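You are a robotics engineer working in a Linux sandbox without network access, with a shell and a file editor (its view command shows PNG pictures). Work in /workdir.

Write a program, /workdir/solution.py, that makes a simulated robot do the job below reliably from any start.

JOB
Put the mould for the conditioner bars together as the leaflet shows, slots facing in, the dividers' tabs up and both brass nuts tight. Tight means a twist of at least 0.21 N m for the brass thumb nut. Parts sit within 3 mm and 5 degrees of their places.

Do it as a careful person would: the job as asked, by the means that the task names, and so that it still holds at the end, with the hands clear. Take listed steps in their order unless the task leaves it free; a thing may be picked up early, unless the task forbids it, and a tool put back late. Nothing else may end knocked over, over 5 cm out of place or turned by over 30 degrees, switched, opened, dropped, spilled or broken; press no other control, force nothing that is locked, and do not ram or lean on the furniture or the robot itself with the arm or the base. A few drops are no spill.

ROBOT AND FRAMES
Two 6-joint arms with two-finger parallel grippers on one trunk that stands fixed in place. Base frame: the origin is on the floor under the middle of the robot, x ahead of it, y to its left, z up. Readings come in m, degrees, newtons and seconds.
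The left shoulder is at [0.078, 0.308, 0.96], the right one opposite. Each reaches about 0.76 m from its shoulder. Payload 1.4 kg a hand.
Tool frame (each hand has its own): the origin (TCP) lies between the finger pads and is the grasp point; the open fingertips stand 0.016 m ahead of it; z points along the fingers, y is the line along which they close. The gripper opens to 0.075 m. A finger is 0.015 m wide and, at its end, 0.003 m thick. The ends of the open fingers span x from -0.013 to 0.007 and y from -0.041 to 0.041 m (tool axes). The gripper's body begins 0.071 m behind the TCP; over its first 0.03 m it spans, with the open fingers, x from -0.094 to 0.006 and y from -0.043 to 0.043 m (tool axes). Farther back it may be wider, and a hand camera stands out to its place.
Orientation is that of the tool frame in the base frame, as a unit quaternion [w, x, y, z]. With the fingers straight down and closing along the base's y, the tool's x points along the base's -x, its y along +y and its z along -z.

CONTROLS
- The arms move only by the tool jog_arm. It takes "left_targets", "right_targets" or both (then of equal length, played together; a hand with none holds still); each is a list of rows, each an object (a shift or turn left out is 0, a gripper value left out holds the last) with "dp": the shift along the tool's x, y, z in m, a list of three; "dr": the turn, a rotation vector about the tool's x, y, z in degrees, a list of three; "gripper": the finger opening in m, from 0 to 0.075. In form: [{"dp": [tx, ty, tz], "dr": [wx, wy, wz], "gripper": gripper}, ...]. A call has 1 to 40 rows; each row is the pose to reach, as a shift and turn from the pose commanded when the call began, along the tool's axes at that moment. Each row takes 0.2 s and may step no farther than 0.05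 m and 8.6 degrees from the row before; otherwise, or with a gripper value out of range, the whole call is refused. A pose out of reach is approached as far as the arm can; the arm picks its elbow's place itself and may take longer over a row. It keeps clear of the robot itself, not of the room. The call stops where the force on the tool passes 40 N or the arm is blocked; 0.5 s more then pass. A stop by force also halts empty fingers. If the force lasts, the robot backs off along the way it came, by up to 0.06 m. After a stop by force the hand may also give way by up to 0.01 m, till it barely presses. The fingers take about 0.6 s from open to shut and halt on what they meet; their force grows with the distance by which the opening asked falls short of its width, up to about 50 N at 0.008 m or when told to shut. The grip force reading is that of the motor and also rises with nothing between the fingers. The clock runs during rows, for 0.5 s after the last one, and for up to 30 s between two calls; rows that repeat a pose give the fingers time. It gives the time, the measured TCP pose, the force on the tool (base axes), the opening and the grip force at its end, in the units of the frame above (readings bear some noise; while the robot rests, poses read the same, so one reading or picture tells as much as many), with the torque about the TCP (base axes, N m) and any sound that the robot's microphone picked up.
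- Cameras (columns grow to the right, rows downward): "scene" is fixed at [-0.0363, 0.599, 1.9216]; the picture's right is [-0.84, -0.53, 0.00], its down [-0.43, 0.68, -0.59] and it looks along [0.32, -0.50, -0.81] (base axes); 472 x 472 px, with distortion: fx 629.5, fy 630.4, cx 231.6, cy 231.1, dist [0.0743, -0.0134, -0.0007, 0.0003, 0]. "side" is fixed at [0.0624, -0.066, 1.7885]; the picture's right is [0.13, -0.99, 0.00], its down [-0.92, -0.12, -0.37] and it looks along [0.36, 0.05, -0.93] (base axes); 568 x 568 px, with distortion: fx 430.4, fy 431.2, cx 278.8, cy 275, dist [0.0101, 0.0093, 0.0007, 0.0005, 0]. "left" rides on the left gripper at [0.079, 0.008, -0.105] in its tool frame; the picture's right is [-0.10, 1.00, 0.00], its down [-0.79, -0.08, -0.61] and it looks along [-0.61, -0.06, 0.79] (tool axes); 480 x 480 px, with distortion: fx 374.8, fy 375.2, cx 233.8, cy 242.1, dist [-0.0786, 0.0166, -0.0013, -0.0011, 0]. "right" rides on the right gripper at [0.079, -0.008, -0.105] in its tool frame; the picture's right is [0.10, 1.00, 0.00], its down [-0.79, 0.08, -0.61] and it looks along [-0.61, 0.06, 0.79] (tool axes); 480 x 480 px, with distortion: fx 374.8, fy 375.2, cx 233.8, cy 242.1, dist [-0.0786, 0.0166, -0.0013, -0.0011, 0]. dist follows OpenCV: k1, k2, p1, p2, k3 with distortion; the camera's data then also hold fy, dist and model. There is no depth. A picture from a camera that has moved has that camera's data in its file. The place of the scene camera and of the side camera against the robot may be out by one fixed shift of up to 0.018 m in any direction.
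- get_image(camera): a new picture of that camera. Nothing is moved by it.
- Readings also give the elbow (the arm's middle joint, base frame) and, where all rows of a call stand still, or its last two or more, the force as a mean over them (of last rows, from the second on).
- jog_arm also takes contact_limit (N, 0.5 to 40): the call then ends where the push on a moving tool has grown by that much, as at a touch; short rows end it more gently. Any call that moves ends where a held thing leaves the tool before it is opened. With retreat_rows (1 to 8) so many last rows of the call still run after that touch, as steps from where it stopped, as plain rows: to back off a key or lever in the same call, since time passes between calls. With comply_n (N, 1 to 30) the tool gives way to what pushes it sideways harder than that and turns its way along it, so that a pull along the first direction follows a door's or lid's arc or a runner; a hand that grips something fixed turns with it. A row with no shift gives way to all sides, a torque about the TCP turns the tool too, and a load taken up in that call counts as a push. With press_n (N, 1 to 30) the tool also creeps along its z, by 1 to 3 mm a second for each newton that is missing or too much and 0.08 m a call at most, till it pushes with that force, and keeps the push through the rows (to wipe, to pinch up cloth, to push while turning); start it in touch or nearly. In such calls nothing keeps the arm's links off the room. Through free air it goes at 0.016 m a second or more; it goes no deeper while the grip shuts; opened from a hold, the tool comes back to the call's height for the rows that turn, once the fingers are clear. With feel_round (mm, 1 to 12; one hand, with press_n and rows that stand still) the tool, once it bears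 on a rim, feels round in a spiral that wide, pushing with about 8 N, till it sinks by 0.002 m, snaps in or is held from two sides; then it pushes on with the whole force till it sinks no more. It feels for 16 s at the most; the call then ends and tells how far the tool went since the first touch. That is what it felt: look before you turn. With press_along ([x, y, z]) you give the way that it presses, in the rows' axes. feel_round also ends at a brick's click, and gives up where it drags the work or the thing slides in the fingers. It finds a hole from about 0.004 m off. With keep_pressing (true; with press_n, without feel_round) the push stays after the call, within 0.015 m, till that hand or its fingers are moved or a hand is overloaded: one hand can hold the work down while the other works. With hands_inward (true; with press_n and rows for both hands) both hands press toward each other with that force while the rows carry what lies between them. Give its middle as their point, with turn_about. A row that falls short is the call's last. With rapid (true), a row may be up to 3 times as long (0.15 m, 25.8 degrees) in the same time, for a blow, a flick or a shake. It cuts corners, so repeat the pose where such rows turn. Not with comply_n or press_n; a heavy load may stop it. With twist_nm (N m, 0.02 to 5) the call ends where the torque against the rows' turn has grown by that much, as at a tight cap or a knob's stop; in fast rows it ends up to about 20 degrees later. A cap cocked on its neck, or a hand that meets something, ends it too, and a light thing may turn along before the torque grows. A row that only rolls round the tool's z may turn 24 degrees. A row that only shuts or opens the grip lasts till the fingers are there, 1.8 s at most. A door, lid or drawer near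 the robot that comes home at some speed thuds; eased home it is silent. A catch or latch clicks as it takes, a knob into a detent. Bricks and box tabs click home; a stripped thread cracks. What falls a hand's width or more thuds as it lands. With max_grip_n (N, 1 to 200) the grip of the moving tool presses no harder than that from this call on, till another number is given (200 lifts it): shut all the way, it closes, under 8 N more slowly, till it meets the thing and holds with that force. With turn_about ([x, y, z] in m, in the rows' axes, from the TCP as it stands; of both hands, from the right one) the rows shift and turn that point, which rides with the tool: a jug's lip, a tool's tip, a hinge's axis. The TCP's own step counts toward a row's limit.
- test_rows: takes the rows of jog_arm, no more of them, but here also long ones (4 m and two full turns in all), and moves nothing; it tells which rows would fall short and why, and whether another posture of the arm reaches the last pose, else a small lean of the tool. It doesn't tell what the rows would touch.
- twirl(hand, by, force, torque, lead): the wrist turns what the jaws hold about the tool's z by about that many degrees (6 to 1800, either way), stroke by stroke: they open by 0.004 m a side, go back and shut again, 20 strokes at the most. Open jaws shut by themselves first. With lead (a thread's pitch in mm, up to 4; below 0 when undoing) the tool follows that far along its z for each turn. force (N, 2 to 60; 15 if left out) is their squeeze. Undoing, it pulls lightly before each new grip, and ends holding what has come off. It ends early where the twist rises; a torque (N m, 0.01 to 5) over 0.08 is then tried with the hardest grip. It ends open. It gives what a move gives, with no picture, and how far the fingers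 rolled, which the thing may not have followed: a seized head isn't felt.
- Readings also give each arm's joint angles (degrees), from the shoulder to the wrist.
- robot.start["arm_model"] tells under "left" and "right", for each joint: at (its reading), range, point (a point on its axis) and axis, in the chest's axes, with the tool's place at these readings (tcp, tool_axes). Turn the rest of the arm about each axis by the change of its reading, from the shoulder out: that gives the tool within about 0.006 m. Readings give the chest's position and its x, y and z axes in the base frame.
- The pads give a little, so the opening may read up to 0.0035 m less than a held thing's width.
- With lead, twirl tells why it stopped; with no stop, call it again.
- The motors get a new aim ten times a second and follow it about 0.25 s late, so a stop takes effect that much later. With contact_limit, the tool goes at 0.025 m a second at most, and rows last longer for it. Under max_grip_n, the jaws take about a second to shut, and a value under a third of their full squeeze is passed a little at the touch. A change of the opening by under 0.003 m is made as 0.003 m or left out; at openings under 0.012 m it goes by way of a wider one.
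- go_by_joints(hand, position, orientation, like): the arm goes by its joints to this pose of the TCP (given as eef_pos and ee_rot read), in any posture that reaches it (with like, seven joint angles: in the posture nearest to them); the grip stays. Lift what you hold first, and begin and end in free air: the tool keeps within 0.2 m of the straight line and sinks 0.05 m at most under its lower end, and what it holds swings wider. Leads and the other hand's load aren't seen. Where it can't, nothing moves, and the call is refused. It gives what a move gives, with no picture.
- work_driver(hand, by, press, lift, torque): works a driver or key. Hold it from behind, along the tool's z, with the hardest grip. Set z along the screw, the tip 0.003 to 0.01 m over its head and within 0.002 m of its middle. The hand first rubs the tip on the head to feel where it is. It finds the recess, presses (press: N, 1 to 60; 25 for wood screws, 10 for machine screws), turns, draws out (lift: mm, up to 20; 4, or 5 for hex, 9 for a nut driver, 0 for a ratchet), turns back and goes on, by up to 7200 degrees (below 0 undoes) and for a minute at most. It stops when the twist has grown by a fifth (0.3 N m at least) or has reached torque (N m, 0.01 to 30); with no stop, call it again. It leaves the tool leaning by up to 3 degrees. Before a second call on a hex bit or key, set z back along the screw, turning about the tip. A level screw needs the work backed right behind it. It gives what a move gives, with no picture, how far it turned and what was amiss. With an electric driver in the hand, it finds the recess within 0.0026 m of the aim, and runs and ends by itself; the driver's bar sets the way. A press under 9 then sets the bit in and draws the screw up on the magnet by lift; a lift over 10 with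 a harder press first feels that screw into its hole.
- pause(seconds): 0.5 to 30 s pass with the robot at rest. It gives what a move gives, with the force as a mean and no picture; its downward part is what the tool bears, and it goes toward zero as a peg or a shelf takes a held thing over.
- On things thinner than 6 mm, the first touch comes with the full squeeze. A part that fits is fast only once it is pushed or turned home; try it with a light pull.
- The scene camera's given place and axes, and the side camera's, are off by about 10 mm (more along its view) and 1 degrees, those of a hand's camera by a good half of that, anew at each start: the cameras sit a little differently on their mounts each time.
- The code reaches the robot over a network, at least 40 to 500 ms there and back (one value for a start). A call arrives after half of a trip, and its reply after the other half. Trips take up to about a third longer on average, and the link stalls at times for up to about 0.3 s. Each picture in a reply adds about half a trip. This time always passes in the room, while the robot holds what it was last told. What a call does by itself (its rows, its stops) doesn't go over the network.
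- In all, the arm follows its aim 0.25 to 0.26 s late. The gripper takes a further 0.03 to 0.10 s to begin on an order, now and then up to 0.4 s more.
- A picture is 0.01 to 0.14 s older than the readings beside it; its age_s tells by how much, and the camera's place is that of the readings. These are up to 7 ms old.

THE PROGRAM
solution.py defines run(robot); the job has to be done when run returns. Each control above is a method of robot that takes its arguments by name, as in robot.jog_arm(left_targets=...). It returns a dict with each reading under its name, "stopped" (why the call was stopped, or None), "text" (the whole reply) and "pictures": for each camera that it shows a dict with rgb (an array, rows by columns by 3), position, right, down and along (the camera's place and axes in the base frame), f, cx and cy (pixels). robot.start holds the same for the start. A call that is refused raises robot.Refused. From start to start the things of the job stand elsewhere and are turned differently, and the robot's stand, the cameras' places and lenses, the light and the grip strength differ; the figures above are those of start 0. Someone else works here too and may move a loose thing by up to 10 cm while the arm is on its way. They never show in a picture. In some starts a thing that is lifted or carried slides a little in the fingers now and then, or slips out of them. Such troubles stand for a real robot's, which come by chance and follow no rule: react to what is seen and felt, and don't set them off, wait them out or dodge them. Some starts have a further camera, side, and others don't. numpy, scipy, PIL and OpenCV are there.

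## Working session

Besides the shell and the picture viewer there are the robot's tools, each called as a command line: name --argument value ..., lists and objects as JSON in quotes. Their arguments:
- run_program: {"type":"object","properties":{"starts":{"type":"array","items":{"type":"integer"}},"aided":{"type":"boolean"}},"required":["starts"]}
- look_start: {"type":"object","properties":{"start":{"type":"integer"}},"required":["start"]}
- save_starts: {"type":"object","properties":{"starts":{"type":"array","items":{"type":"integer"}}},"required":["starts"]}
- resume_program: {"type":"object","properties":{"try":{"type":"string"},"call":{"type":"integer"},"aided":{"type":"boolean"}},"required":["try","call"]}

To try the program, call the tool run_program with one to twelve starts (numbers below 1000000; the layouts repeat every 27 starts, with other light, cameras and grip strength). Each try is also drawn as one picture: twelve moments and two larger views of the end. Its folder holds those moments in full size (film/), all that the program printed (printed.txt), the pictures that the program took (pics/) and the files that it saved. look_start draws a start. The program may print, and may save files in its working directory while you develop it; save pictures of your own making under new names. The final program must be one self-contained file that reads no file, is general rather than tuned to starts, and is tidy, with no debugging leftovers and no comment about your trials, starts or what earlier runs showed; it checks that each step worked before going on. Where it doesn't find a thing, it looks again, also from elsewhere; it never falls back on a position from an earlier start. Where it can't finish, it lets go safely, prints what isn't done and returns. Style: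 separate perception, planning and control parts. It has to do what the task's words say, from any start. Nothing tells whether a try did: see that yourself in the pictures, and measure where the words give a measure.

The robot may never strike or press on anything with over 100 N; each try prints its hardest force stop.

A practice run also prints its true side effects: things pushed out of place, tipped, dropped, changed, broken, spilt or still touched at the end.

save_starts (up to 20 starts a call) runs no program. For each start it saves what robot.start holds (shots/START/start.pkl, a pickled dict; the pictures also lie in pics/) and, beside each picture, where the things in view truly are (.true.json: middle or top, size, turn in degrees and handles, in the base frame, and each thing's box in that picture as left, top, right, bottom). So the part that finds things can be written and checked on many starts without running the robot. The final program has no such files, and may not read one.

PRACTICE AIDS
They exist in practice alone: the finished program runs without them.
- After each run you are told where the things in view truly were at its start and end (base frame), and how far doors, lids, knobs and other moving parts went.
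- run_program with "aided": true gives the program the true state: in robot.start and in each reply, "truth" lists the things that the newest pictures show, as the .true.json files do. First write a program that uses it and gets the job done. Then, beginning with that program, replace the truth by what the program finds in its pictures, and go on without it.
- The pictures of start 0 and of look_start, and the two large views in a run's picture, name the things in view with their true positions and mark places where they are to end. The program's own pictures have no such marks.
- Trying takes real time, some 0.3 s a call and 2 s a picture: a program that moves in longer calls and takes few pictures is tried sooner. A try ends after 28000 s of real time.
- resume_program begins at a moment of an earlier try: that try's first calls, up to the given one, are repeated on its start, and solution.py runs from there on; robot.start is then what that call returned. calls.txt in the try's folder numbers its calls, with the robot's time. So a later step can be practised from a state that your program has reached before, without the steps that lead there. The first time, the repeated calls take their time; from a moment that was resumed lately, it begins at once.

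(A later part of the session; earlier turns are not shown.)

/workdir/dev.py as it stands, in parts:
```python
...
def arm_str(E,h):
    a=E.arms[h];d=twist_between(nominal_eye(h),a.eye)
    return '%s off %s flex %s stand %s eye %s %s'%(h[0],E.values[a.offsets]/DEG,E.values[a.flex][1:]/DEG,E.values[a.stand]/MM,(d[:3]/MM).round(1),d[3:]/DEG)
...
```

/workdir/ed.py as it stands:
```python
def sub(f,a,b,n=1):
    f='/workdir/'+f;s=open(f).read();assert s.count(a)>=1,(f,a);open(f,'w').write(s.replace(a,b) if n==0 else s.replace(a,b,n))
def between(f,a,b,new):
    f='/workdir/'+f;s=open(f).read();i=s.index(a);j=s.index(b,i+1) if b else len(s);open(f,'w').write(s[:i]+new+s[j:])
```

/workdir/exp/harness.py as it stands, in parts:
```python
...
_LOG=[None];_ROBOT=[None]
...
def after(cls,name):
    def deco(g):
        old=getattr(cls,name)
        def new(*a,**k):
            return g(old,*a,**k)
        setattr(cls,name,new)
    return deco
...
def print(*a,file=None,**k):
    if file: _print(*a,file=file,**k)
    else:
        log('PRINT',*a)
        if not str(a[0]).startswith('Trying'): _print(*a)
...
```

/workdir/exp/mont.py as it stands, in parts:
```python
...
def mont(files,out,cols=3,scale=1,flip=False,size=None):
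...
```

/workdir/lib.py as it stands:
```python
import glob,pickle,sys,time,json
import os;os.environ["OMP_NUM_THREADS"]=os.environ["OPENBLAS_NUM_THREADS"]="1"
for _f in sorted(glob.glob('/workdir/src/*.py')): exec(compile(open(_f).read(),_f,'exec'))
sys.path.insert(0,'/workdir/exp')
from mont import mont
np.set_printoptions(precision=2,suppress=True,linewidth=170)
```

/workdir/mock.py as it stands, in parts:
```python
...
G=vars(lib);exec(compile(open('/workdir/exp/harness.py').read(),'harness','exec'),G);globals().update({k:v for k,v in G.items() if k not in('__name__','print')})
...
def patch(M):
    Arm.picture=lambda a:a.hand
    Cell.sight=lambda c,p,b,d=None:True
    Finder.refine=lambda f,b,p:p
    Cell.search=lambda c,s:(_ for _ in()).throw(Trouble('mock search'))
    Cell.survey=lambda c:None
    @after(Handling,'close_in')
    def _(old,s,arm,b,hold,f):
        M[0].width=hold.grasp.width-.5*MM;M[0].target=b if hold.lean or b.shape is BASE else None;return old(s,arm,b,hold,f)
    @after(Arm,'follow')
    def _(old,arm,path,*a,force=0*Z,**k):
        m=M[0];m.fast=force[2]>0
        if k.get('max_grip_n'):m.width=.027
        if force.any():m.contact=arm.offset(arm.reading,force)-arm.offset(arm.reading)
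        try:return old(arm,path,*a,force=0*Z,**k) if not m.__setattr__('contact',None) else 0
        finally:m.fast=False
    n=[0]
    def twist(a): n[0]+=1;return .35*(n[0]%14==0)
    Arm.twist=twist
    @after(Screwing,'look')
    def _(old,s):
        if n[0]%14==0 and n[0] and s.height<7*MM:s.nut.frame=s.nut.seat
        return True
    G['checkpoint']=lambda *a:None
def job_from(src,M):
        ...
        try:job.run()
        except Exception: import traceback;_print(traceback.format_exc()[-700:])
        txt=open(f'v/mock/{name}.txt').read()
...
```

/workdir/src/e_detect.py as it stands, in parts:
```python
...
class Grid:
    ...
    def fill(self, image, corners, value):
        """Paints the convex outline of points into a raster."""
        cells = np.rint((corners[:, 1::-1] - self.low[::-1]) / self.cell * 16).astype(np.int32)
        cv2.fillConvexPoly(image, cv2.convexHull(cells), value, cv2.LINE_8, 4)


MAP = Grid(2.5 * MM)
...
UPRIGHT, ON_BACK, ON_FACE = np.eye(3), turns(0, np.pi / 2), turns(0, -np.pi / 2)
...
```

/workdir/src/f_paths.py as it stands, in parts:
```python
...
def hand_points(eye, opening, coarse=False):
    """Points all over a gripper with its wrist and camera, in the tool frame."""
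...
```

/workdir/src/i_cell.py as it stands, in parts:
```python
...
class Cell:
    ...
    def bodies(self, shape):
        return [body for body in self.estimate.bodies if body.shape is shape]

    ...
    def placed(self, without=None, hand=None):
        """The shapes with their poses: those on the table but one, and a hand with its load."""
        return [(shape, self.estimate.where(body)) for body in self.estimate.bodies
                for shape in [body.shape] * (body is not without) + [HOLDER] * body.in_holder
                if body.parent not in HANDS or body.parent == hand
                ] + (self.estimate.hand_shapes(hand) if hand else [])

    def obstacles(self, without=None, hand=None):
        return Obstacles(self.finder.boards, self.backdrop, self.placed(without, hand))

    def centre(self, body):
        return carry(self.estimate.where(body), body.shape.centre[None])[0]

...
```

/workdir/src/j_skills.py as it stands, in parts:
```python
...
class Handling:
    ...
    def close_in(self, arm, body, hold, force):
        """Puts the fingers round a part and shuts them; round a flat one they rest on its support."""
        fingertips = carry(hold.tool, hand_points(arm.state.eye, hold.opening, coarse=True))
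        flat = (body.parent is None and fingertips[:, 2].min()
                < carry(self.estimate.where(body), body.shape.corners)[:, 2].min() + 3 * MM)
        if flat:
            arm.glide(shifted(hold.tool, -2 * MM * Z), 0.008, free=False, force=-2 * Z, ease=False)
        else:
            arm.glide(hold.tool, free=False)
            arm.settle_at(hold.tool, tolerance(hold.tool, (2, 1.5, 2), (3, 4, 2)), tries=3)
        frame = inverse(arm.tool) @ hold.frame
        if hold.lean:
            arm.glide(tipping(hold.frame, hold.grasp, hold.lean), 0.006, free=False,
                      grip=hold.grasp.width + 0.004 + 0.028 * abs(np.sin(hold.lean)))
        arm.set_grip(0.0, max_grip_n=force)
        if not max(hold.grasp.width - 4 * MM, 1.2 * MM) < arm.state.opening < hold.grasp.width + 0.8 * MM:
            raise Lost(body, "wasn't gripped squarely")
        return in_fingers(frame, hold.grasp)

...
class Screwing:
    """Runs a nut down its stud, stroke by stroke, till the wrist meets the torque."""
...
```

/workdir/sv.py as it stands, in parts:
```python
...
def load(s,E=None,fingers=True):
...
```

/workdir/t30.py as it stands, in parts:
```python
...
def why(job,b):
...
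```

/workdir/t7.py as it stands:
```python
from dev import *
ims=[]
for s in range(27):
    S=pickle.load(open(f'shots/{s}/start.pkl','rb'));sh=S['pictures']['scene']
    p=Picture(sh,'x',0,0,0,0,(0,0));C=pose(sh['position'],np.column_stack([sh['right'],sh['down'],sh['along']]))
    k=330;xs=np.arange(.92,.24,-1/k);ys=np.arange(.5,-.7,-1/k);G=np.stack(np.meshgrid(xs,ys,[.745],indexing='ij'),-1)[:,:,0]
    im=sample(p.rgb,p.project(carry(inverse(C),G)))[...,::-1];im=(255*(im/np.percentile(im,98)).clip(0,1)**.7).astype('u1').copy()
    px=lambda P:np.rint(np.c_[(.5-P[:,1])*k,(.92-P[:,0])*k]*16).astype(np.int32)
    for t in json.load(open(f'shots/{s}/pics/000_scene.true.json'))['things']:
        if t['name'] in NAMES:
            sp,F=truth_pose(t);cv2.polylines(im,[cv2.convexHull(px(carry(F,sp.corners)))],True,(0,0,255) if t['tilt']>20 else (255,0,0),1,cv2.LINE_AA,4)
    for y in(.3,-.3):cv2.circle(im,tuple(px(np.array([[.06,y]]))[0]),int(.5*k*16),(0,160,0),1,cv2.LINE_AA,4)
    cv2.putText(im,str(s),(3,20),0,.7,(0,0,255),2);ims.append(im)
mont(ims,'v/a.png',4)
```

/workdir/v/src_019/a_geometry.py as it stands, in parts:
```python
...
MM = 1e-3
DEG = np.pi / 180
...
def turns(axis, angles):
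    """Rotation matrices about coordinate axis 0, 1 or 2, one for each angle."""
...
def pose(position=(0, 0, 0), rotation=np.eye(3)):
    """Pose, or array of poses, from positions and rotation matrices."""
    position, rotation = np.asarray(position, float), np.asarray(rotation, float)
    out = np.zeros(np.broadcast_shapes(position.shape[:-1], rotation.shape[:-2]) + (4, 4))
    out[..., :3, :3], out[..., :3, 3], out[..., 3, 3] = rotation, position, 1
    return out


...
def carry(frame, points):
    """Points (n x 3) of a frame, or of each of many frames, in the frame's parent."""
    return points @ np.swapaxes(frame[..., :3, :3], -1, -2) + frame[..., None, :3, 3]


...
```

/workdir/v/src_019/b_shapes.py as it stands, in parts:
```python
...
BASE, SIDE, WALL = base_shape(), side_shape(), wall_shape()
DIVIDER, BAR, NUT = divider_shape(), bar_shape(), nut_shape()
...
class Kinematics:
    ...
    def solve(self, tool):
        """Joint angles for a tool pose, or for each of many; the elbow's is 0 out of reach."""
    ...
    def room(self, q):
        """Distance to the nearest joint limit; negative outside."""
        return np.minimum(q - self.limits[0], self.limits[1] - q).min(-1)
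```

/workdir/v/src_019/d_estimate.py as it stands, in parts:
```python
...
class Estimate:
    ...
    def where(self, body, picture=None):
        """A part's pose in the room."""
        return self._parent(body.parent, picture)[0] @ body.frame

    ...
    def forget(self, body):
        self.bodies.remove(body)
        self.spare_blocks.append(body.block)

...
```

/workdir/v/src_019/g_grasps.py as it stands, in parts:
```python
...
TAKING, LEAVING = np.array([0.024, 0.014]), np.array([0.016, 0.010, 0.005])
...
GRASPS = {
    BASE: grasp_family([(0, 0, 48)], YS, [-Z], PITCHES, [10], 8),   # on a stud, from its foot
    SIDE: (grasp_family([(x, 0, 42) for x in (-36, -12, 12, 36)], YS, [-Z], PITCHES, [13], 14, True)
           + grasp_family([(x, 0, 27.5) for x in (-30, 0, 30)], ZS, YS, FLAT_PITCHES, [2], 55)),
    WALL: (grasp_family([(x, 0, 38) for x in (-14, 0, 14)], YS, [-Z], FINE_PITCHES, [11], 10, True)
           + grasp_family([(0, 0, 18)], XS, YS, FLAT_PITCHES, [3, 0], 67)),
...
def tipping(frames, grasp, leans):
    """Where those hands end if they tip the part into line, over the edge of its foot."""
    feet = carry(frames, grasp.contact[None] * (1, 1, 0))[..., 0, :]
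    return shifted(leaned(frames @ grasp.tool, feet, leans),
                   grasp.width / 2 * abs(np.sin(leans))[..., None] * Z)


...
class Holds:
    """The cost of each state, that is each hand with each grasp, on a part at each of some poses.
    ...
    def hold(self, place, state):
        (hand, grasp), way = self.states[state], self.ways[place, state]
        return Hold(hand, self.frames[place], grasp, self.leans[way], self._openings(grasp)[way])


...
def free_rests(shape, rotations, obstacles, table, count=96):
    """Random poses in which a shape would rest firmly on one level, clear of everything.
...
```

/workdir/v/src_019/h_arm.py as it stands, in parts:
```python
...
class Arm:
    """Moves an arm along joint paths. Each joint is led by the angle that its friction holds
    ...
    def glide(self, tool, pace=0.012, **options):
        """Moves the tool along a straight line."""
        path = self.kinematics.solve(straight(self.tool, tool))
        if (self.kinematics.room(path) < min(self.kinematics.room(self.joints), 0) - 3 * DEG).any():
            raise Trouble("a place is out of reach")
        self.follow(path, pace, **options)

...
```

```bash
cd /workdir && python3 - <<'E'
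from ed import *
between('mock.py',"    n=[0]\n","    G['checkpoint']","""    low=[False]
    Arm.twist=lambda a:.35*low[0]
    @after(Screwing,'turn')
    def _(old,s,p):
        low[0]=s.height<.3*MM;return old(s,p)
    Screwing.look=lambda s:True
""")
sub('mock.py',"except Exception: import traceback","except (Exception,Enough): import traceback")
sub('src/j_skills.py',"""        if hold.lean:
            arm.glide(tipping(hold.frame, hold.grasp, hold.lean), 0.006, free=False,
                      grip=hold.grasp.width + 0.004 + 0.028 * abs(np.sin(hold.lean)))
""","""        if hold.lean:
            arm.grip = 0.0
            arm.glide(tipping(hold.frame, hold.grasp, hold.lean), 0.006, free=False, max_grip_n=6)
""")
E
cat ed.py; grep -n "low=\[False\]" -A8 mock.py; python3 t7.py
```

```text
def sub(f,a,b,n=1):
    f='/workdir/'+f;s=open(f).read();assert s.count(a)>=1,(f,a);open(f,'w').write(s.replace(a,b) if n==0 else s.replace(a,b,n))
def between(f,a,b,new):
    f='/workdir/'+f;s=open(f).read();i=s.index(a);j=s.index(b,i+1) if b else len(s);open(f,'w').write(s[:i]+new+s[j:])
59:    low=[False]
60-    Arm.twist=lambda a:.35*low[0]
61-    @after(Screwing,'turn')
62-    def _(old,s,p):
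63-        low[0]=s.height<.3*MM;return old(s,p)
64-    Screwing.look=lambda s:True
65-    G['checkpoint']=lambda *a:None
66-def job_from(src,M):
67-    if src.isdigit():
```

View /workdir/v/a.png

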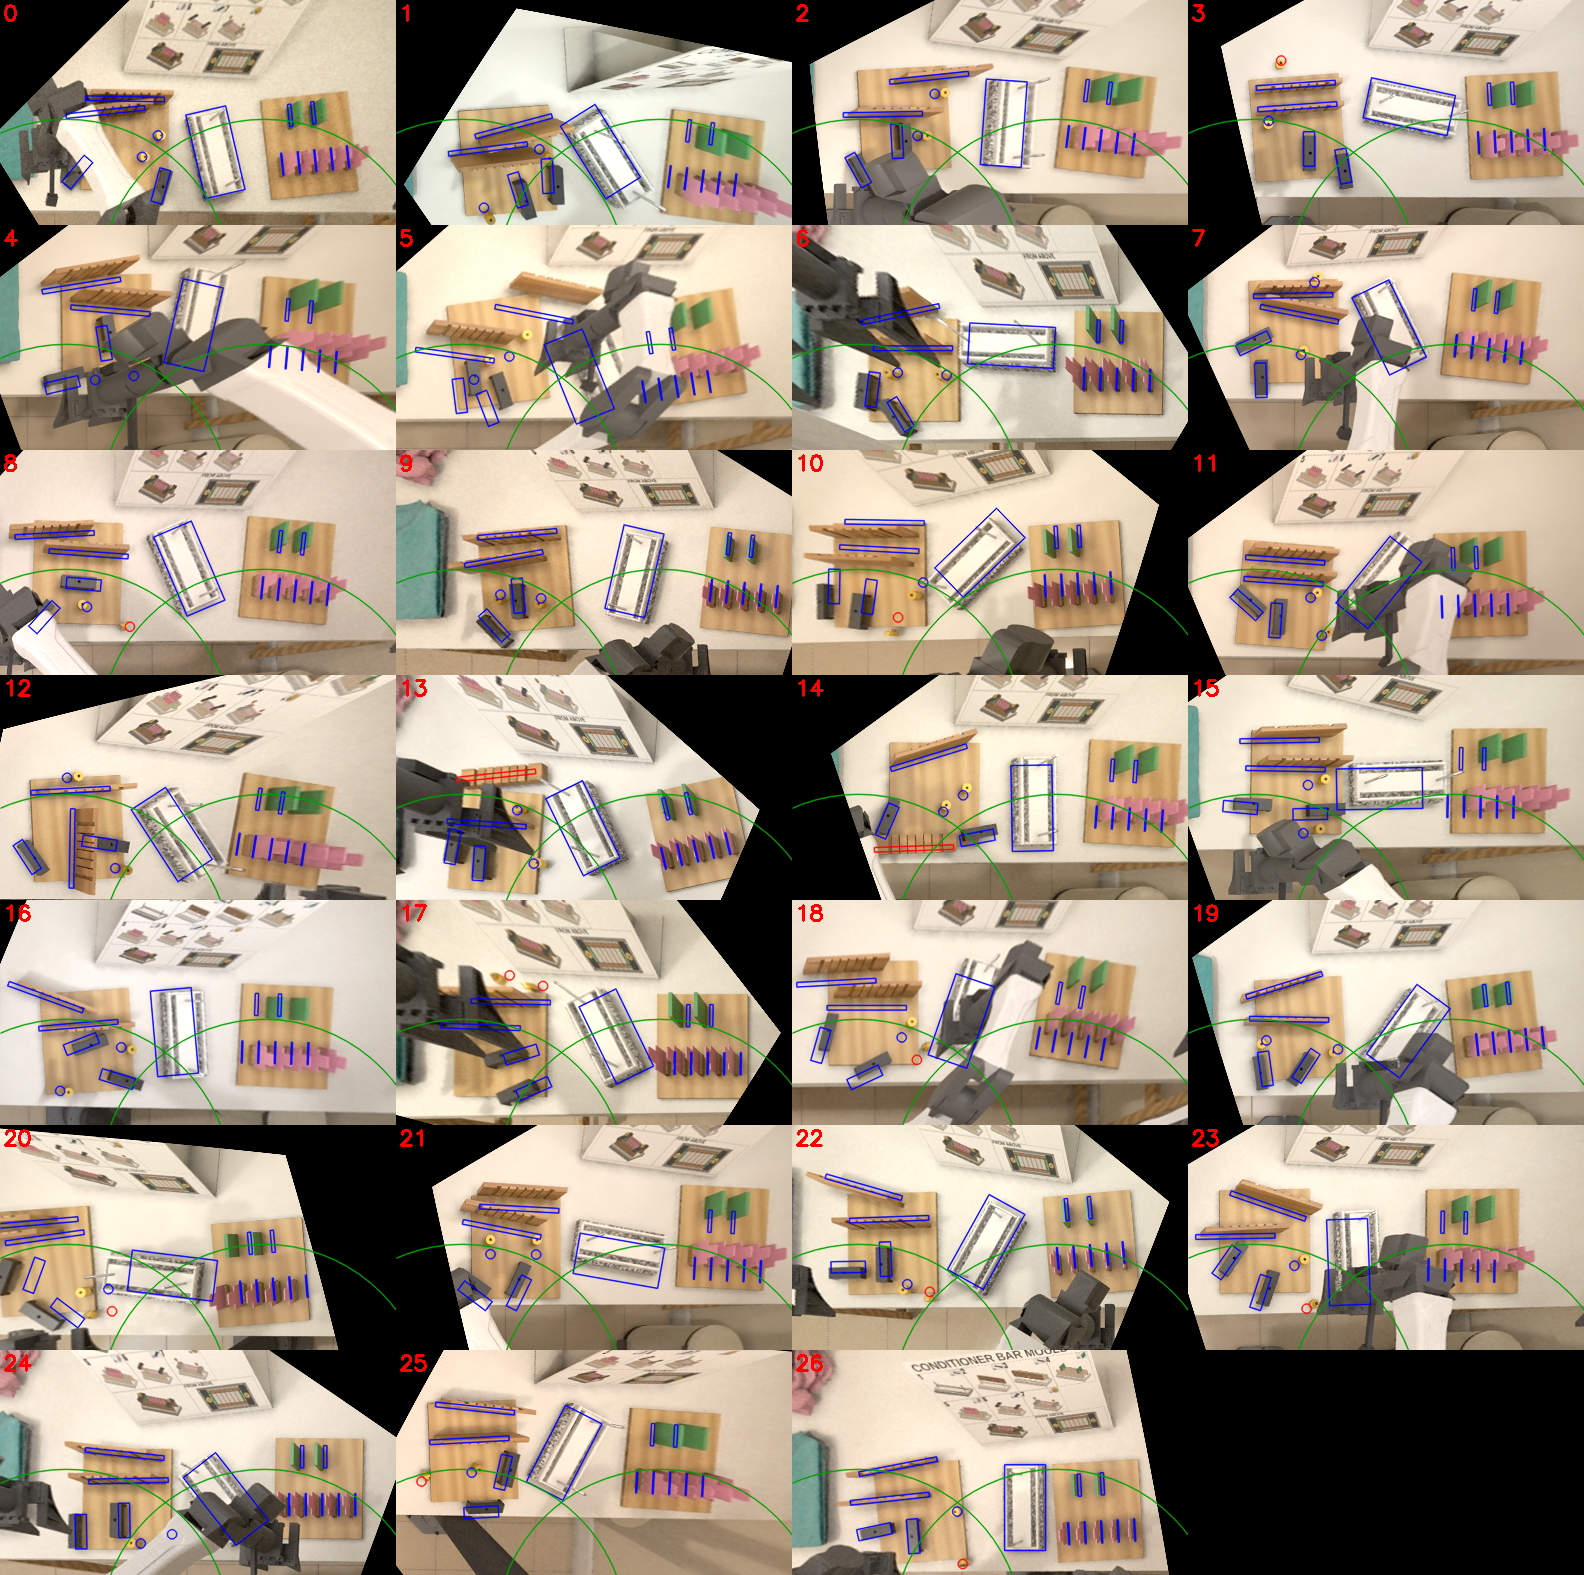

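```bash
cd /workdir && cat > t42.py <<'E'
from mock import *;from mock import _LOG
from t30 import why
_LOG[0]=open('/dev/null','w')
for s in ('13','3','17'):
    job=job_from(s,[0]);c=job.cell;print('start',s)
    B=MAP.points[c.finder.boards];B=B[B[:,1]>0];print(' board',B.min(0),B.max(0))
    for b in c.bodies(SIDE)+c.bodies(NUT):
        F=c.estimate.where(b);print(' ',b.shape.name,c.centre(b),'z axis',F[:3,2],'y',F[:3,1],'low',carry(F,b.shape.corners)[:,2].min())
    for b in list(job.estimate.bodies):
        if s!='13' and b.shape in(SIDE,BAR):job.estimate.forget(b)
    for b in c.bodies(SIDE if s=='13' else NUT):
        why(job,b)
E
python3 t42.py 2>&1 | cut -c1-170; grep -n "^NUT\|^SIDE\|^RESTS\|^PALM\|^WRIST\|^CAMERA\|^BAR \|^BAR=" -A5 src/b_shapes.py | head -80; grep -n "JOINT_LOW\|JOINT_HIGH" src/a_geometry.py
```

```text
start 13
 board [0.26 0.08] [0.68 0.38]
  side [0.47 0.23 0.78] z axis [-0. -0.  1.] y [-1.    0.05  0.  ] low 0.7485275902004849
  side [0.62 0.2  0.75] z axis [ 0.99  0.11 -0.08] y [ 0.08 -0.01  1.  ] low 0.7406699205355718
  nut [0.51 0.14 0.76] z axis [0. 0. 1.] y [ 0.05  1.   -0.  ] low 0.7471628863850986
  nut [0.35 0.08 0.75] z axis [ 0. -0.  1.] y [-0.02  1.    0.  ] low 0.7398377176138176
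side [0.47 0.23 0.78] 76
    left c[-36.   0.  42.] tilt 20 lean 0 open 38 at [468. 229. 749.] [-37.   0.  45.] [24. 24. 24. 24.] 9.288023048979271
    left c[-36.   0.  42.] tilt 10 lean 0 open 38 at [468. 229. 749.] [-37.   0.  45.] [24. 24. 24. 24.] 14.062444754584687
    left c[-36.   0.  42.] tilt 0 lean 0 open 38 at [468. 229. 749.] [-36.   0.  45.] [24. 24. 24. 24.] 18.330573582721883
    left c[-36.   0.  42.] tilt 10 lean 0 open 38 at [468. 229. 749.] [-35.   0.  45.] [24. 24. 24. 24.] 22.307311792365905
side [0.62 0.2  0.75] 0
start 3
 board [0.38 0.02] [0.71 0.32]
  side [0.6  0.17 0.78] z axis [ 0.   -0.01  1.  ] y [-1.   -0.07  0.  ] low 0.7478141411939364
  side [0.66 0.18 0.78] z axis [ 0.   -0.01  1.  ] y [-1.   -0.08  0.  ] low 0.7476759406290132
  nut [0.55 0.26 0.76] z axis [0.01 0.   1.  ] y [ 0.01  1.   -0.  ] low 0.748328613504034
  nut [0.74 0.22 0.75] z axis [-0.01 -0.   -1.  ] y [ 0.33 -0.94  0.  ] low 0.7391820759929209
nut [0.55 0.26 0.76] 286
    left c[ 0.  0. 14.] tilt 7 lean 0 open 51 at [555. 258. 748.] [-1.  0. 25.] [24. 24. 24. 24.] 17.117144625288287
    left c[ 0.  0. 14.] tilt 7 lean 0 open 51 at [555. 258. 748.] [-1.  0. 25.] [24. 24. 24. 24.] 18.031196738610305
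    left c[ 0.  0. 14.] tilt 7 lean 0 open 51 at [555. 258. 748.] [-1.  0. 25.] [24. 24. 24. 24.] 19.336819742793914
    left c[ 0.  0. 14.] tilt 7 lean 0 open 51 at [555. 258. 748.] [-1.  0. 25.] [24. 24. 24. 24.] 20.911463132153166
nut [0.74 0.22 0.75] 24
    left c[ 0.  0. 11.] tilt 52 lean 0 open 51 at [740. 220. 759.] [-10.   0.   3.] [  2.6  24.   24.  -26.8] 3.611850581722234
    left c[ 0.  0. 11.] tilt 52 lean 0 open 51 at [740. 220. 759.] [-10.   0.   3.] [  2.4  24.   24.  -27.1] 15.57226325617395
    left c[ 0.  0. 11.] tilt 52 lean 0 open 51 at [740. 220. 759.] [-10.   0.   3.] [  2.3  24.   24.  -27.5] 16.65243512288728
    left c[ 0.  0. 11.] tilt 52 lean 0 open 51 at [740. 220. 759.] [-10.   0.   3.] [  2.2  24.   24.  -28.2] 8.178335061003922
start 17
 board [0.34 0.02] [0.65 0.3 ]
  side [0.53 0.25 0.78] z axis [ 0.   -0.01  1.  ] y [ 1.   -0.03 -0.  ] low 0.7491901466860172
  side [0.61 0.16 0.78] z axis [ 0.   -0.01  1.  ] y [-1.    0.01  0.  ] low 0.7482785094987402
  nut [0.66 0.06 0.75] z axis [ 0.81 -0.02  0.59] y [ 0.05  1.   -0.04] low 0.7400683265917202
  nut [0.69 0.16 0.75] z axis [-0.01  0.02 -1.  ] y [ 0.01 -1.   -0.02] low 0.7397938849578289
nut [0.66 0.06 0.75] 29
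    left c[ 0.  0. 14.] tilt 44 lean 0 open 51 at [652.  58. 747.] [-11.   0.  13.] [19.9 24.  24.  24. ] 13.37526706253211
    left c[ 0.  0. 11.] tilt 44 lean 0 open 51 at [652.  58. 747.] [-13.   0.   9.] [12.7 24.  24.  24. ] 16.020282752325045
    left c[ 0.  0. 14.] tilt 44 lean 0 open 51 at [652.  58. 747.] [-7.  0. 13.] [11.2 24.  24.  24. ] 11.301353252791609
    left c[ 0.  0. 14.] tilt 39 lean 0 open 51 at [652.  58. 747.] [11.  0. 14.] [ 4.8 24.  24.  24. ] 4.710568656294304
nut [0.69 0.16 0.75] 54
    left c[ 0.  0. 11.] tilt 44 lean 0 open 51 at [692. 159. 760.] [9. 0. 2.] [ 5.9 20.8 24.  24. ] 11.366765407661031
    left c[ 0.  0. 11.] tilt 44 lean 0 open 51 at [692. 159. 760.] [9. 0. 2.] [ 5.7 24.  24.  24. ] 21.87409327036998
    left c[ 0.  0. 11.] tilt 45 lean 0 open 51 at [692. 159. 760.] [9. 0. 2.] [ 5.5 24.  24.  24. ] 24.416273143938817
    left c[ 0.  0. 11.] tilt 45 lean 0 open 51 at [692. 159. 760.] [9. 0. 2.] [ 5.3 24.  24.  24. ] 20.506007834654667
12:SIDE_HEIGHT = 55.0
13-SLOT_PITCH, WIDE_SLOT_X = 24.0, 75.5
14-NARROW_SLOT, WIDE_SLOT, SLOT_DEPTH = 3.6, 10.6, 4.7
15-BAR_THICK, LIP_DEPTH = 10.0, 9.0
16-COLLAR_HEIGHT, NUT_HEIGHT = 8.0, 20.0
17-
--
192:PALM = Shape("palm", "dark", [Solid(block((-94, 8), (-50, 50), (-110, -63)), "dark")],
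193-             spacing=5 * MM)
194:WRIST = Shape("wrist", "dark", [Solid(block((-82, -6), (-38, 38), (-205, -110)), "dark")],
195-              spacing=8 * MM)
196:CAMERA = Shape("camera", "dark", [Solid(block((-13, 13), (-13, 13), (-25, 3)), "dark")],
197-               spacing=6 * MM)
198-
199-
200-def hand_pieces(eye, opening):
201-    """The fingers, palm, wrist and camera with their poses in the tool frame."""
```

```bash
cd /workdir && grep -n "JOINT_LOW\b.*=\|JOINT_HIGH\b.*=" src/*.py; sed -n '/^def make_nut\|^def nut\|^NUT/,+12p' src/b_shapes.py | head -40; grep -n "RESTS" -A8 src/b_shapes.py | head -30; cat > t43.py <<'E'
from mock import *;from mock import _LOG
_LOG[0]=open('/dev/null','w')
for s in ('3','13','5'):
  job=job_from(s,[0]);st=job.estimate.arms['left'];K=st.kinematics;print(s,arm_str(job.estimate,'left'))
  for opening in (0.004,0.04):
    P=hand_points(st.eye,opening);tip=P[P[:,2]>0.010];o=[]
    for roll in (0,20,45,60,90,-90,110,-110):
      best=(0,0)
      for tilt in range(30,76,2):
        R=turns(1,-tilt*DEG)@np.diag([-1.,1,-1])@turns(2,roll*DEG)
        W=P@R.T;T=tip@R.T;low=T[:,2].min()
        if W[P[:,2]<-.05,2].min()<low+0.000: continue
        rs=np.arange(.6,.8,.002);tools=pose(K.origin*(1,1,0)+np.c_[rs,0*rs,0*rs+.748+.004-low],R)
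        ok=K.room(K.solve(tools))>1*DEG
        if ok.any(): best=max(best,(round(rs[ok].max()+T[:,0].max()+K.origin[0]-.06,3),tilt))
      o.append((roll,float(best[0]),best[1]))
    print(opening,o)
E
python3 t43.py; python3 - <<'E'
import json,numpy as np
for s in range(27):
    T=json.load(open(f'/workdir/shots/{s}/pics/000_scene.true.json'))['things']
    o=[(t['name'][:9],round(np.hypot(t['centre'][0]-.06,abs(t['centre'][1])-.3),3),t['tilt']) for t in T if t['name'] in('brass thumb nut','clamp bar','slotted side','end wall')]
    print(s,[(a,float(b),c) for a,b,c in o if b>(.6 if a[0] in'bc' else .64)],end='; ')
E
```

```text
src/b_shapes.py:210:JOINT_LOW = np.array([-120, -88, 32, -88, 2, -118]) * DEG
src/b_shapes.py:211:JOINT_HIGH = np.array([120, 118, 175, 88, 178, 118]) * DEG
src/h_arm.py:87:        for command in np.clip(commands, JOINT_LOW - 8 * DEG * (np.arange(6) == 2), JOINT_HIGH):
def nut_shape():
    """Origin under the collar; the head lies toward +z."""
    solids = [Solid(disc(14, (COLLAR_HEIGHT, NUT_HEIGHT), facets=24), "brass"),
              Solid(disc(8, (0, COLLAR_HEIGHT)), "brass")]
    return Shape("nut", "brass", solids, [((0, 0, NUT_HEIGHT), 4.1, 1), ((0, 0, 0), 4.1, -1)],
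                 spacing=1.6 * MM)


BASE, SIDE, WALL = base_shape(), side_shape(), wall_shape()
DIVIDER, BAR, NUT = divider_shape(), bar_shape(), nut_shape()
HOLDER = Shape("holder", "board", [Solid(block((-30, 30), (2 * s, 7.5 * s), (0, 14)), "board")
                                   for s in (-1, 1)])

3 l off [ 0.22 -0.52  0.4   0.67  0.02  6.23] flex [0.06 0.01 0.19 0.58 0.01] stand [4.12 5.71 1.4 ] eye [4.6 0.2 2.1] [-0.44  0.1  -0.86]
0.004 [(0, 0.7, 50), (20, 0.709, 52), (45, 0.735, 60), (60, 0.741, 62), (90, 0.741, 58), (-90, 0.739, 58), (110, 0.723, 46), (-110, 0.723, 46)]
0.04 [(0, 0.7, 50), (20, 0.719, 54), (45, 0.751, 64), (60, 0.764, 72), (90, 0.763, 68), (-90, 0.763, 68), (110, 0.75, 52), (-110, 0.748, 52)]
13 l off [-0.36 -1.98  0.48  0.03  0.11 -4.62] flex [0.13 0.03 0.18 0.36 0.01] stand [-0.78 -5.58 -2.55] eye [ 7.5 -2.4 -7.5] [-0.04 -0.3  -0.26]
0.004 [(0, 0.706, 52), (20, 0.714, 54), (45, 0.734, 60), (60, 0.74, 62), (90, 0.74, 58), (-90, 0.74, 58), (110, 0.722, 46), (-110, 0.722, 46)]
0.04 [(0, 0.706, 52), (20, 0.718, 54), (45, 0.748, 64), (60, 0.763, 72), (90, 0.762, 68), (-90, 0.762, 68), (110, 0.747, 52), (-110, 0.747, 52)]
5 l off [ 0.01 -1.48  0.43  1.8   0.43 -2.97] flex [ 0.09  0.04  0.07  0.43 -0.05] stand [ 8.59 -1.93 -1.67] eye [10.3  2.8 -7.5] [-0.56 -0.57 -0.42]
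0.004 [(0, 0.701, 50), (20, 0.707, 52), (45, 0.733, 60), (60, 0.741, 62), (90, 0.74, 58), (-90, 0.74, 58), (110, 0.723, 46), (-110, 0.723, 46)]
0.04 [(0, 0.701, 50), (20, 0.719, 54), (45, 0.753, 66), (60, 0.762, 72), (90, 0.763, 68), (-90, 0.763, 68), (110, 0.748, 52), (-110, 0.748, 52)]
0 []; 1 []; 2 [('slotted s', 0.662, 0), ('brass thu', 0.622, 0)]; 3 [('brass thu', 0.683, 180)]; 4 [('slotted s', 0.679, 0)]; 5 []; 6 []; 7 [('slotted s', 0.658, 0), ('end wall', 0.641, 0), ('brass thu', 0.712, 0)]; 8 []; 9 []; 10 [('slotted s', 0.647, 0)]; 11 []; 12 []; 13 []; 14 [('slotted s', 0.647, 0)]; 15 [('slotted s', 0.667, 0)]; 16 []; 17 [('brass thu', 0.649, 53), ('brass thu', 0.649, 180)]; 18 []; 19 []; 20 []; 21 []; 22 [('slotted s', 0.673, 0)]; 23 []; 24 []; 25 [('slotted s', 0.685, 0)]; 26 []; 
```

```bash
cd /workdir && grep -n "^RESTS" -B14 -A22 src/*.py | cut -d- -f3- | cut -c1-130; cat > t44.py <<'E'
from mock import *;from mock import _LOG
_LOG[0]=open('/dev/null','w')
for s in ('3','13','5','17','20'):
  job=job_from(s,[0]);c=job.cell;b=c.bodies(SIDE)[0];obs=c.obstacles(b);t=time.time()
  F=free_rests(SIDE,[UPRIGHT],obs,c.table);H=Holds(c.estimate.arms,obs,F,GRASPS[SIDE][:72:9],TAKING[:1]) if len(F) else None
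  print(s,len(F),c.table.sum()*MAP.cell**2,H and np.isfinite(H.costs).sum(0),time.time()-t)
E
python3 t44.py
```

```text
        cells = np.rint((points[..., :2] - self.low) / self.cell).astype(int)
        return cells[..., 0].clip(0, self.shape[0] - 1), cells[..., 1].clip(0, self.shape[1] - 1)

    def fill(self, image, corners, value):
        """Paints the convex outline of points into a raster."""
        cells = np.rint((corners[:, 1::-1] - self.low[::-1]) / self.cell * 16).astype(np.int32)
        cv2.fillConvexPoly(image, cv2.convexHull(cells), value, cv2.LINE_8, 4)


MAP = Grid(2.5 * MM)
FLIP_X, FLIP_Z = turns(0, np.pi), turns(2, np.pi)
UPRIGHT, ON_BACK, ON_FACE = np.eye(3), turns(0, np.pi / 2), turns(0, -np.pi / 2)

# The ways in which each shape can rest on a level surface, in groups that look alike from afar.
src/e_detect.py:29:RESTS = {
    BASE: [[UPRIGHT]],
    SIDE: [[UPRIGHT, FLIP_Z], [ON_BACK, FLIP_Z @ ON_BACK, ON_FACE, FLIP_Z @ ON_FACE]],
    WALL: [[UPRIGHT], [ON_BACK, FLIP_Z @ ON_BACK]],
    DIVIDER: [[UPRIGHT], [ON_BACK], [FLIP_Z @ ON_BACK]],
    BAR: [[UPRIGHT, FLIP_X, ON_BACK, ON_FACE]],
    NUT: [[UPRIGHT, FLIP_X] + [turns(2, yaw * DEG) @ turns(1, tilt * DEG)
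                               for tilt in (53, 90) for yaw in range(0, 360, 30)]],
}


def resting(shape, rotation, centre, level):
    """The pose of a shape, turned so, with its middle over a point and its foot on a level."""
    return pose(np.r_[centre[:2] - (rotation @ shape.centre)[:2],
                      level - (shape.corners @ rotation[2]).min()], rotation)


def plan_view(picture, camera, layers, z):
    """A picture's layers as they fall on a level plane over the table."""
    coarse = MAP.points[::4, ::4]
    points = carry(inverse(camera), np.dstack([coarse, np.full(coarse.shape[:2], z)]))
    pixels = picture.project(points).astype(np.float32)
    pixels = cv2.warpAffine(pixels, np.diag([4.0, 4.0, 1])[:2], MAP.shape[::-1],
3 60 0.34755625 [14 13 13 16  9 19  6 23 23 27 24 25 25 24 25 21] 0.7712676525115967
13 48 0.39433125 [14 19 15 19 15 19 15 19 19  7 14  8 11 12 11 20] 0.7441315650939941
5 48 0.341825 [21 16 21 16 21 16 21 16 13  4 10  4  9  6  8 12] 0.6849954128265381
17 12 0.33029375 [3 4 3 5 3 6 3 7 3 3 3 3 3 3 3 3] 0.6566147804260254
20 36 0.33170625000000004 [16 17 16 17 16 17 17 17  4  0  4  0  4  0  3  0] 0.6858971118927002
```

```bash
cd /workdir && sed -n '/def map_boards/,/def find(/p' src/e_detect.py | head -60; cat > t45.py <<'E'
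from mock import *;from mock import _LOG
_LOG[0]=open('/dev/null','w');ims=[]
for s in sys.argv[1:]:
    job=job_from(s,[0]);c=job.cell;im=np.zeros(MAP.shape+(3,),'u1');im[c.table]=(70,70,70);im[c.finder.boards]=(90,150,200)
    for sh,F in c.placed():MAP.fill(im,carry(F,sh.corners),(255,255,255))
    ims.append(cv2.putText(im[::-1,::-1].copy(),s[-12:],(3,20),0,.6,(0,0,255),2))
mont(ims,'v/a.png',3)
E
python3 t45.py 13 14 3 17 12 20; python3 - <<'E'
import json
for s in (13,7,3):
  for t in json.load(open(f'/workdir/shots/{s}/pics/000_scene.true.json'))['things']:
    if 'board' in t['name'] or (t['tilt']>3 and 'bar' not in t['name']): print(s,{k:t[k] for k in t if k in('name','centre','size','yaw','tilt','top')})
E
```

```text
    def map_boards(self, pictures):
        """Notes where the wooden boards lie; parts are looked for on and around them."""
        sums = Evidence(self.estimate, pictures, "board").sums(BOARD_Z)
        wood = (sums[..., 0] > 0.5 * sums[..., 1]) & (sums[..., 1] > 0.5)
        wood = cv2.morphologyEx(wood.astype(np.uint8), cv2.MORPH_OPEN, np.ones((7, 7), np.uint8))
        count, labels = cv2.connectedComponents(cv2.dilate(wood, np.ones((13, 13), np.uint8)))
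        boards = np.zeros(MAP.shape, np.uint8)
        for label in range(1, count):
            points = MAP.points[(labels == label) & (wood > 0)].astype(np.float32)
            if len(points) * MAP.cell ** 2 > 0.012:
                MAP.fill(boards, cv2.boxPoints(cv2.minAreaRect(points)), 1)
        self.boards = boards > 0
        if boards.any():
            MAP.fill(boards, MAP.points[self.boards], 1)
            distance = cv2.distanceTransform(1 - boards, cv2.DIST_L2, 3) * MAP.cell
            self.likely = above(-distance, -0.17, 0.05).astype(np.float32)

    def support(self, shape, rotation, centre):
        """The level that a shape's middle rests over, and whether it may straddle an edge."""
        points = carry(resting(shape, rotation, centre, 0), shape.skin)
        share = self.boards[MAP.index(points)].mean()
        return TABLE_Z + (BOARD_Z - TABLE_Z) * above(share, 0.45, 0.25), 0.01 < share < 0.99

    def best_views(self, body, pictures, count):
        """The pictures that show the most of a part."""
        def size(picture):
            frame = self.estimate.relative(picture, body)[0]
            points = carry(frame, body.shape.skin[::len(body.shape.skin) // 60])
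            points = points[picture.shows(picture.project(points))]
            clear = cast(self.estimate.scenery(picture, body), unit(points))[0] > length(points)
            return (1 / length(points[clear])).sum()

        sizes = np.array([size(picture) for picture in pictures])
        return [pictures[k] for k in np.argsort(-sizes)[:count] if sizes[k] > 0.2 * sizes.max()]

    def confirm(self, body, pictures):
        """Takes a part's convincing fits into the estimate; gives the mean merit of all fits."""
        merits, weights = [0.0], [5.0]
        for picture in pictures:
            fit = self.estimate.fit(picture, body, attempts=2 if body.shape.radius > 0.1 else 1)
            if convincing(fit):
                self.estimate.accept(picture, body, fit)
            if fit:
                merits.append(max(merit(fit), 0))
                weights.append(np.sqrt(fit.count) * 4)
        return np.average(merits, weights=weights)

    def best_pose(self, body, guesses, pictures):
        """Tries (pose, covariance) guesses for a part; gives the best one's merit and its guess."""
        saved = self.estimate.snapshot()
        merits = np.zeros(len(guesses))
        alive = range(len(guesses))
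        for views, survivors in ((1, 6), (4, 1))[len(guesses) <= 6:]:
            self.estimate.assume(body, None, *guesses[alive[0]])
            chosen = self.best_views(body, pictures, views)
            for k in alive:
                self.estimate.assume(body, None, *guesses[k])
                merits[k] = self.confirm(body, chosen) - 0.01 * (k > 0)
                self.estimate.restore(saved)
            alive = sorted(alive, key=lambda k: -merits[k])[:survivors]
13 {'name': 'slotted side', 'centre': [0.617, 0.198, 0.751], 'size': [0.24, 0.014, 0.055], 'yaw': -84.0, 'tilt': 95}
13 {'name': 'parts board', 'centre': [0.42, 0.231, 0.744], 'size': [0.27, 0.31, 0.008], 'yaw': -94.0, 'tilt': 0}
13 {'name': 'parts board', 'centre': [0.447, -0.393, 0.751], 'size': [0.27, 0.31, 0.022], 'yaw': -77.0, 'tilt': 0}
7 {'name': 'parts board', 'centre': [0.593, 0.18, 0.744], 'size': [0.27, 0.31, 0.008], 'yaw': -89.0, 'tilt': 0}
7 {'name': 'parts board', 'centre': [0.604, -0.416, 0.751], 'size': [0.27, 0.31, 0.022], 'yaw': -96.0, 'tilt': 0}
3 {'name': 'brass thumb nut', 'centre': [0.738, 0.219, 0.75], 'size': [0.028, 0.028, 0.02], 'yaw': 21.0, 'tilt': 180}
```

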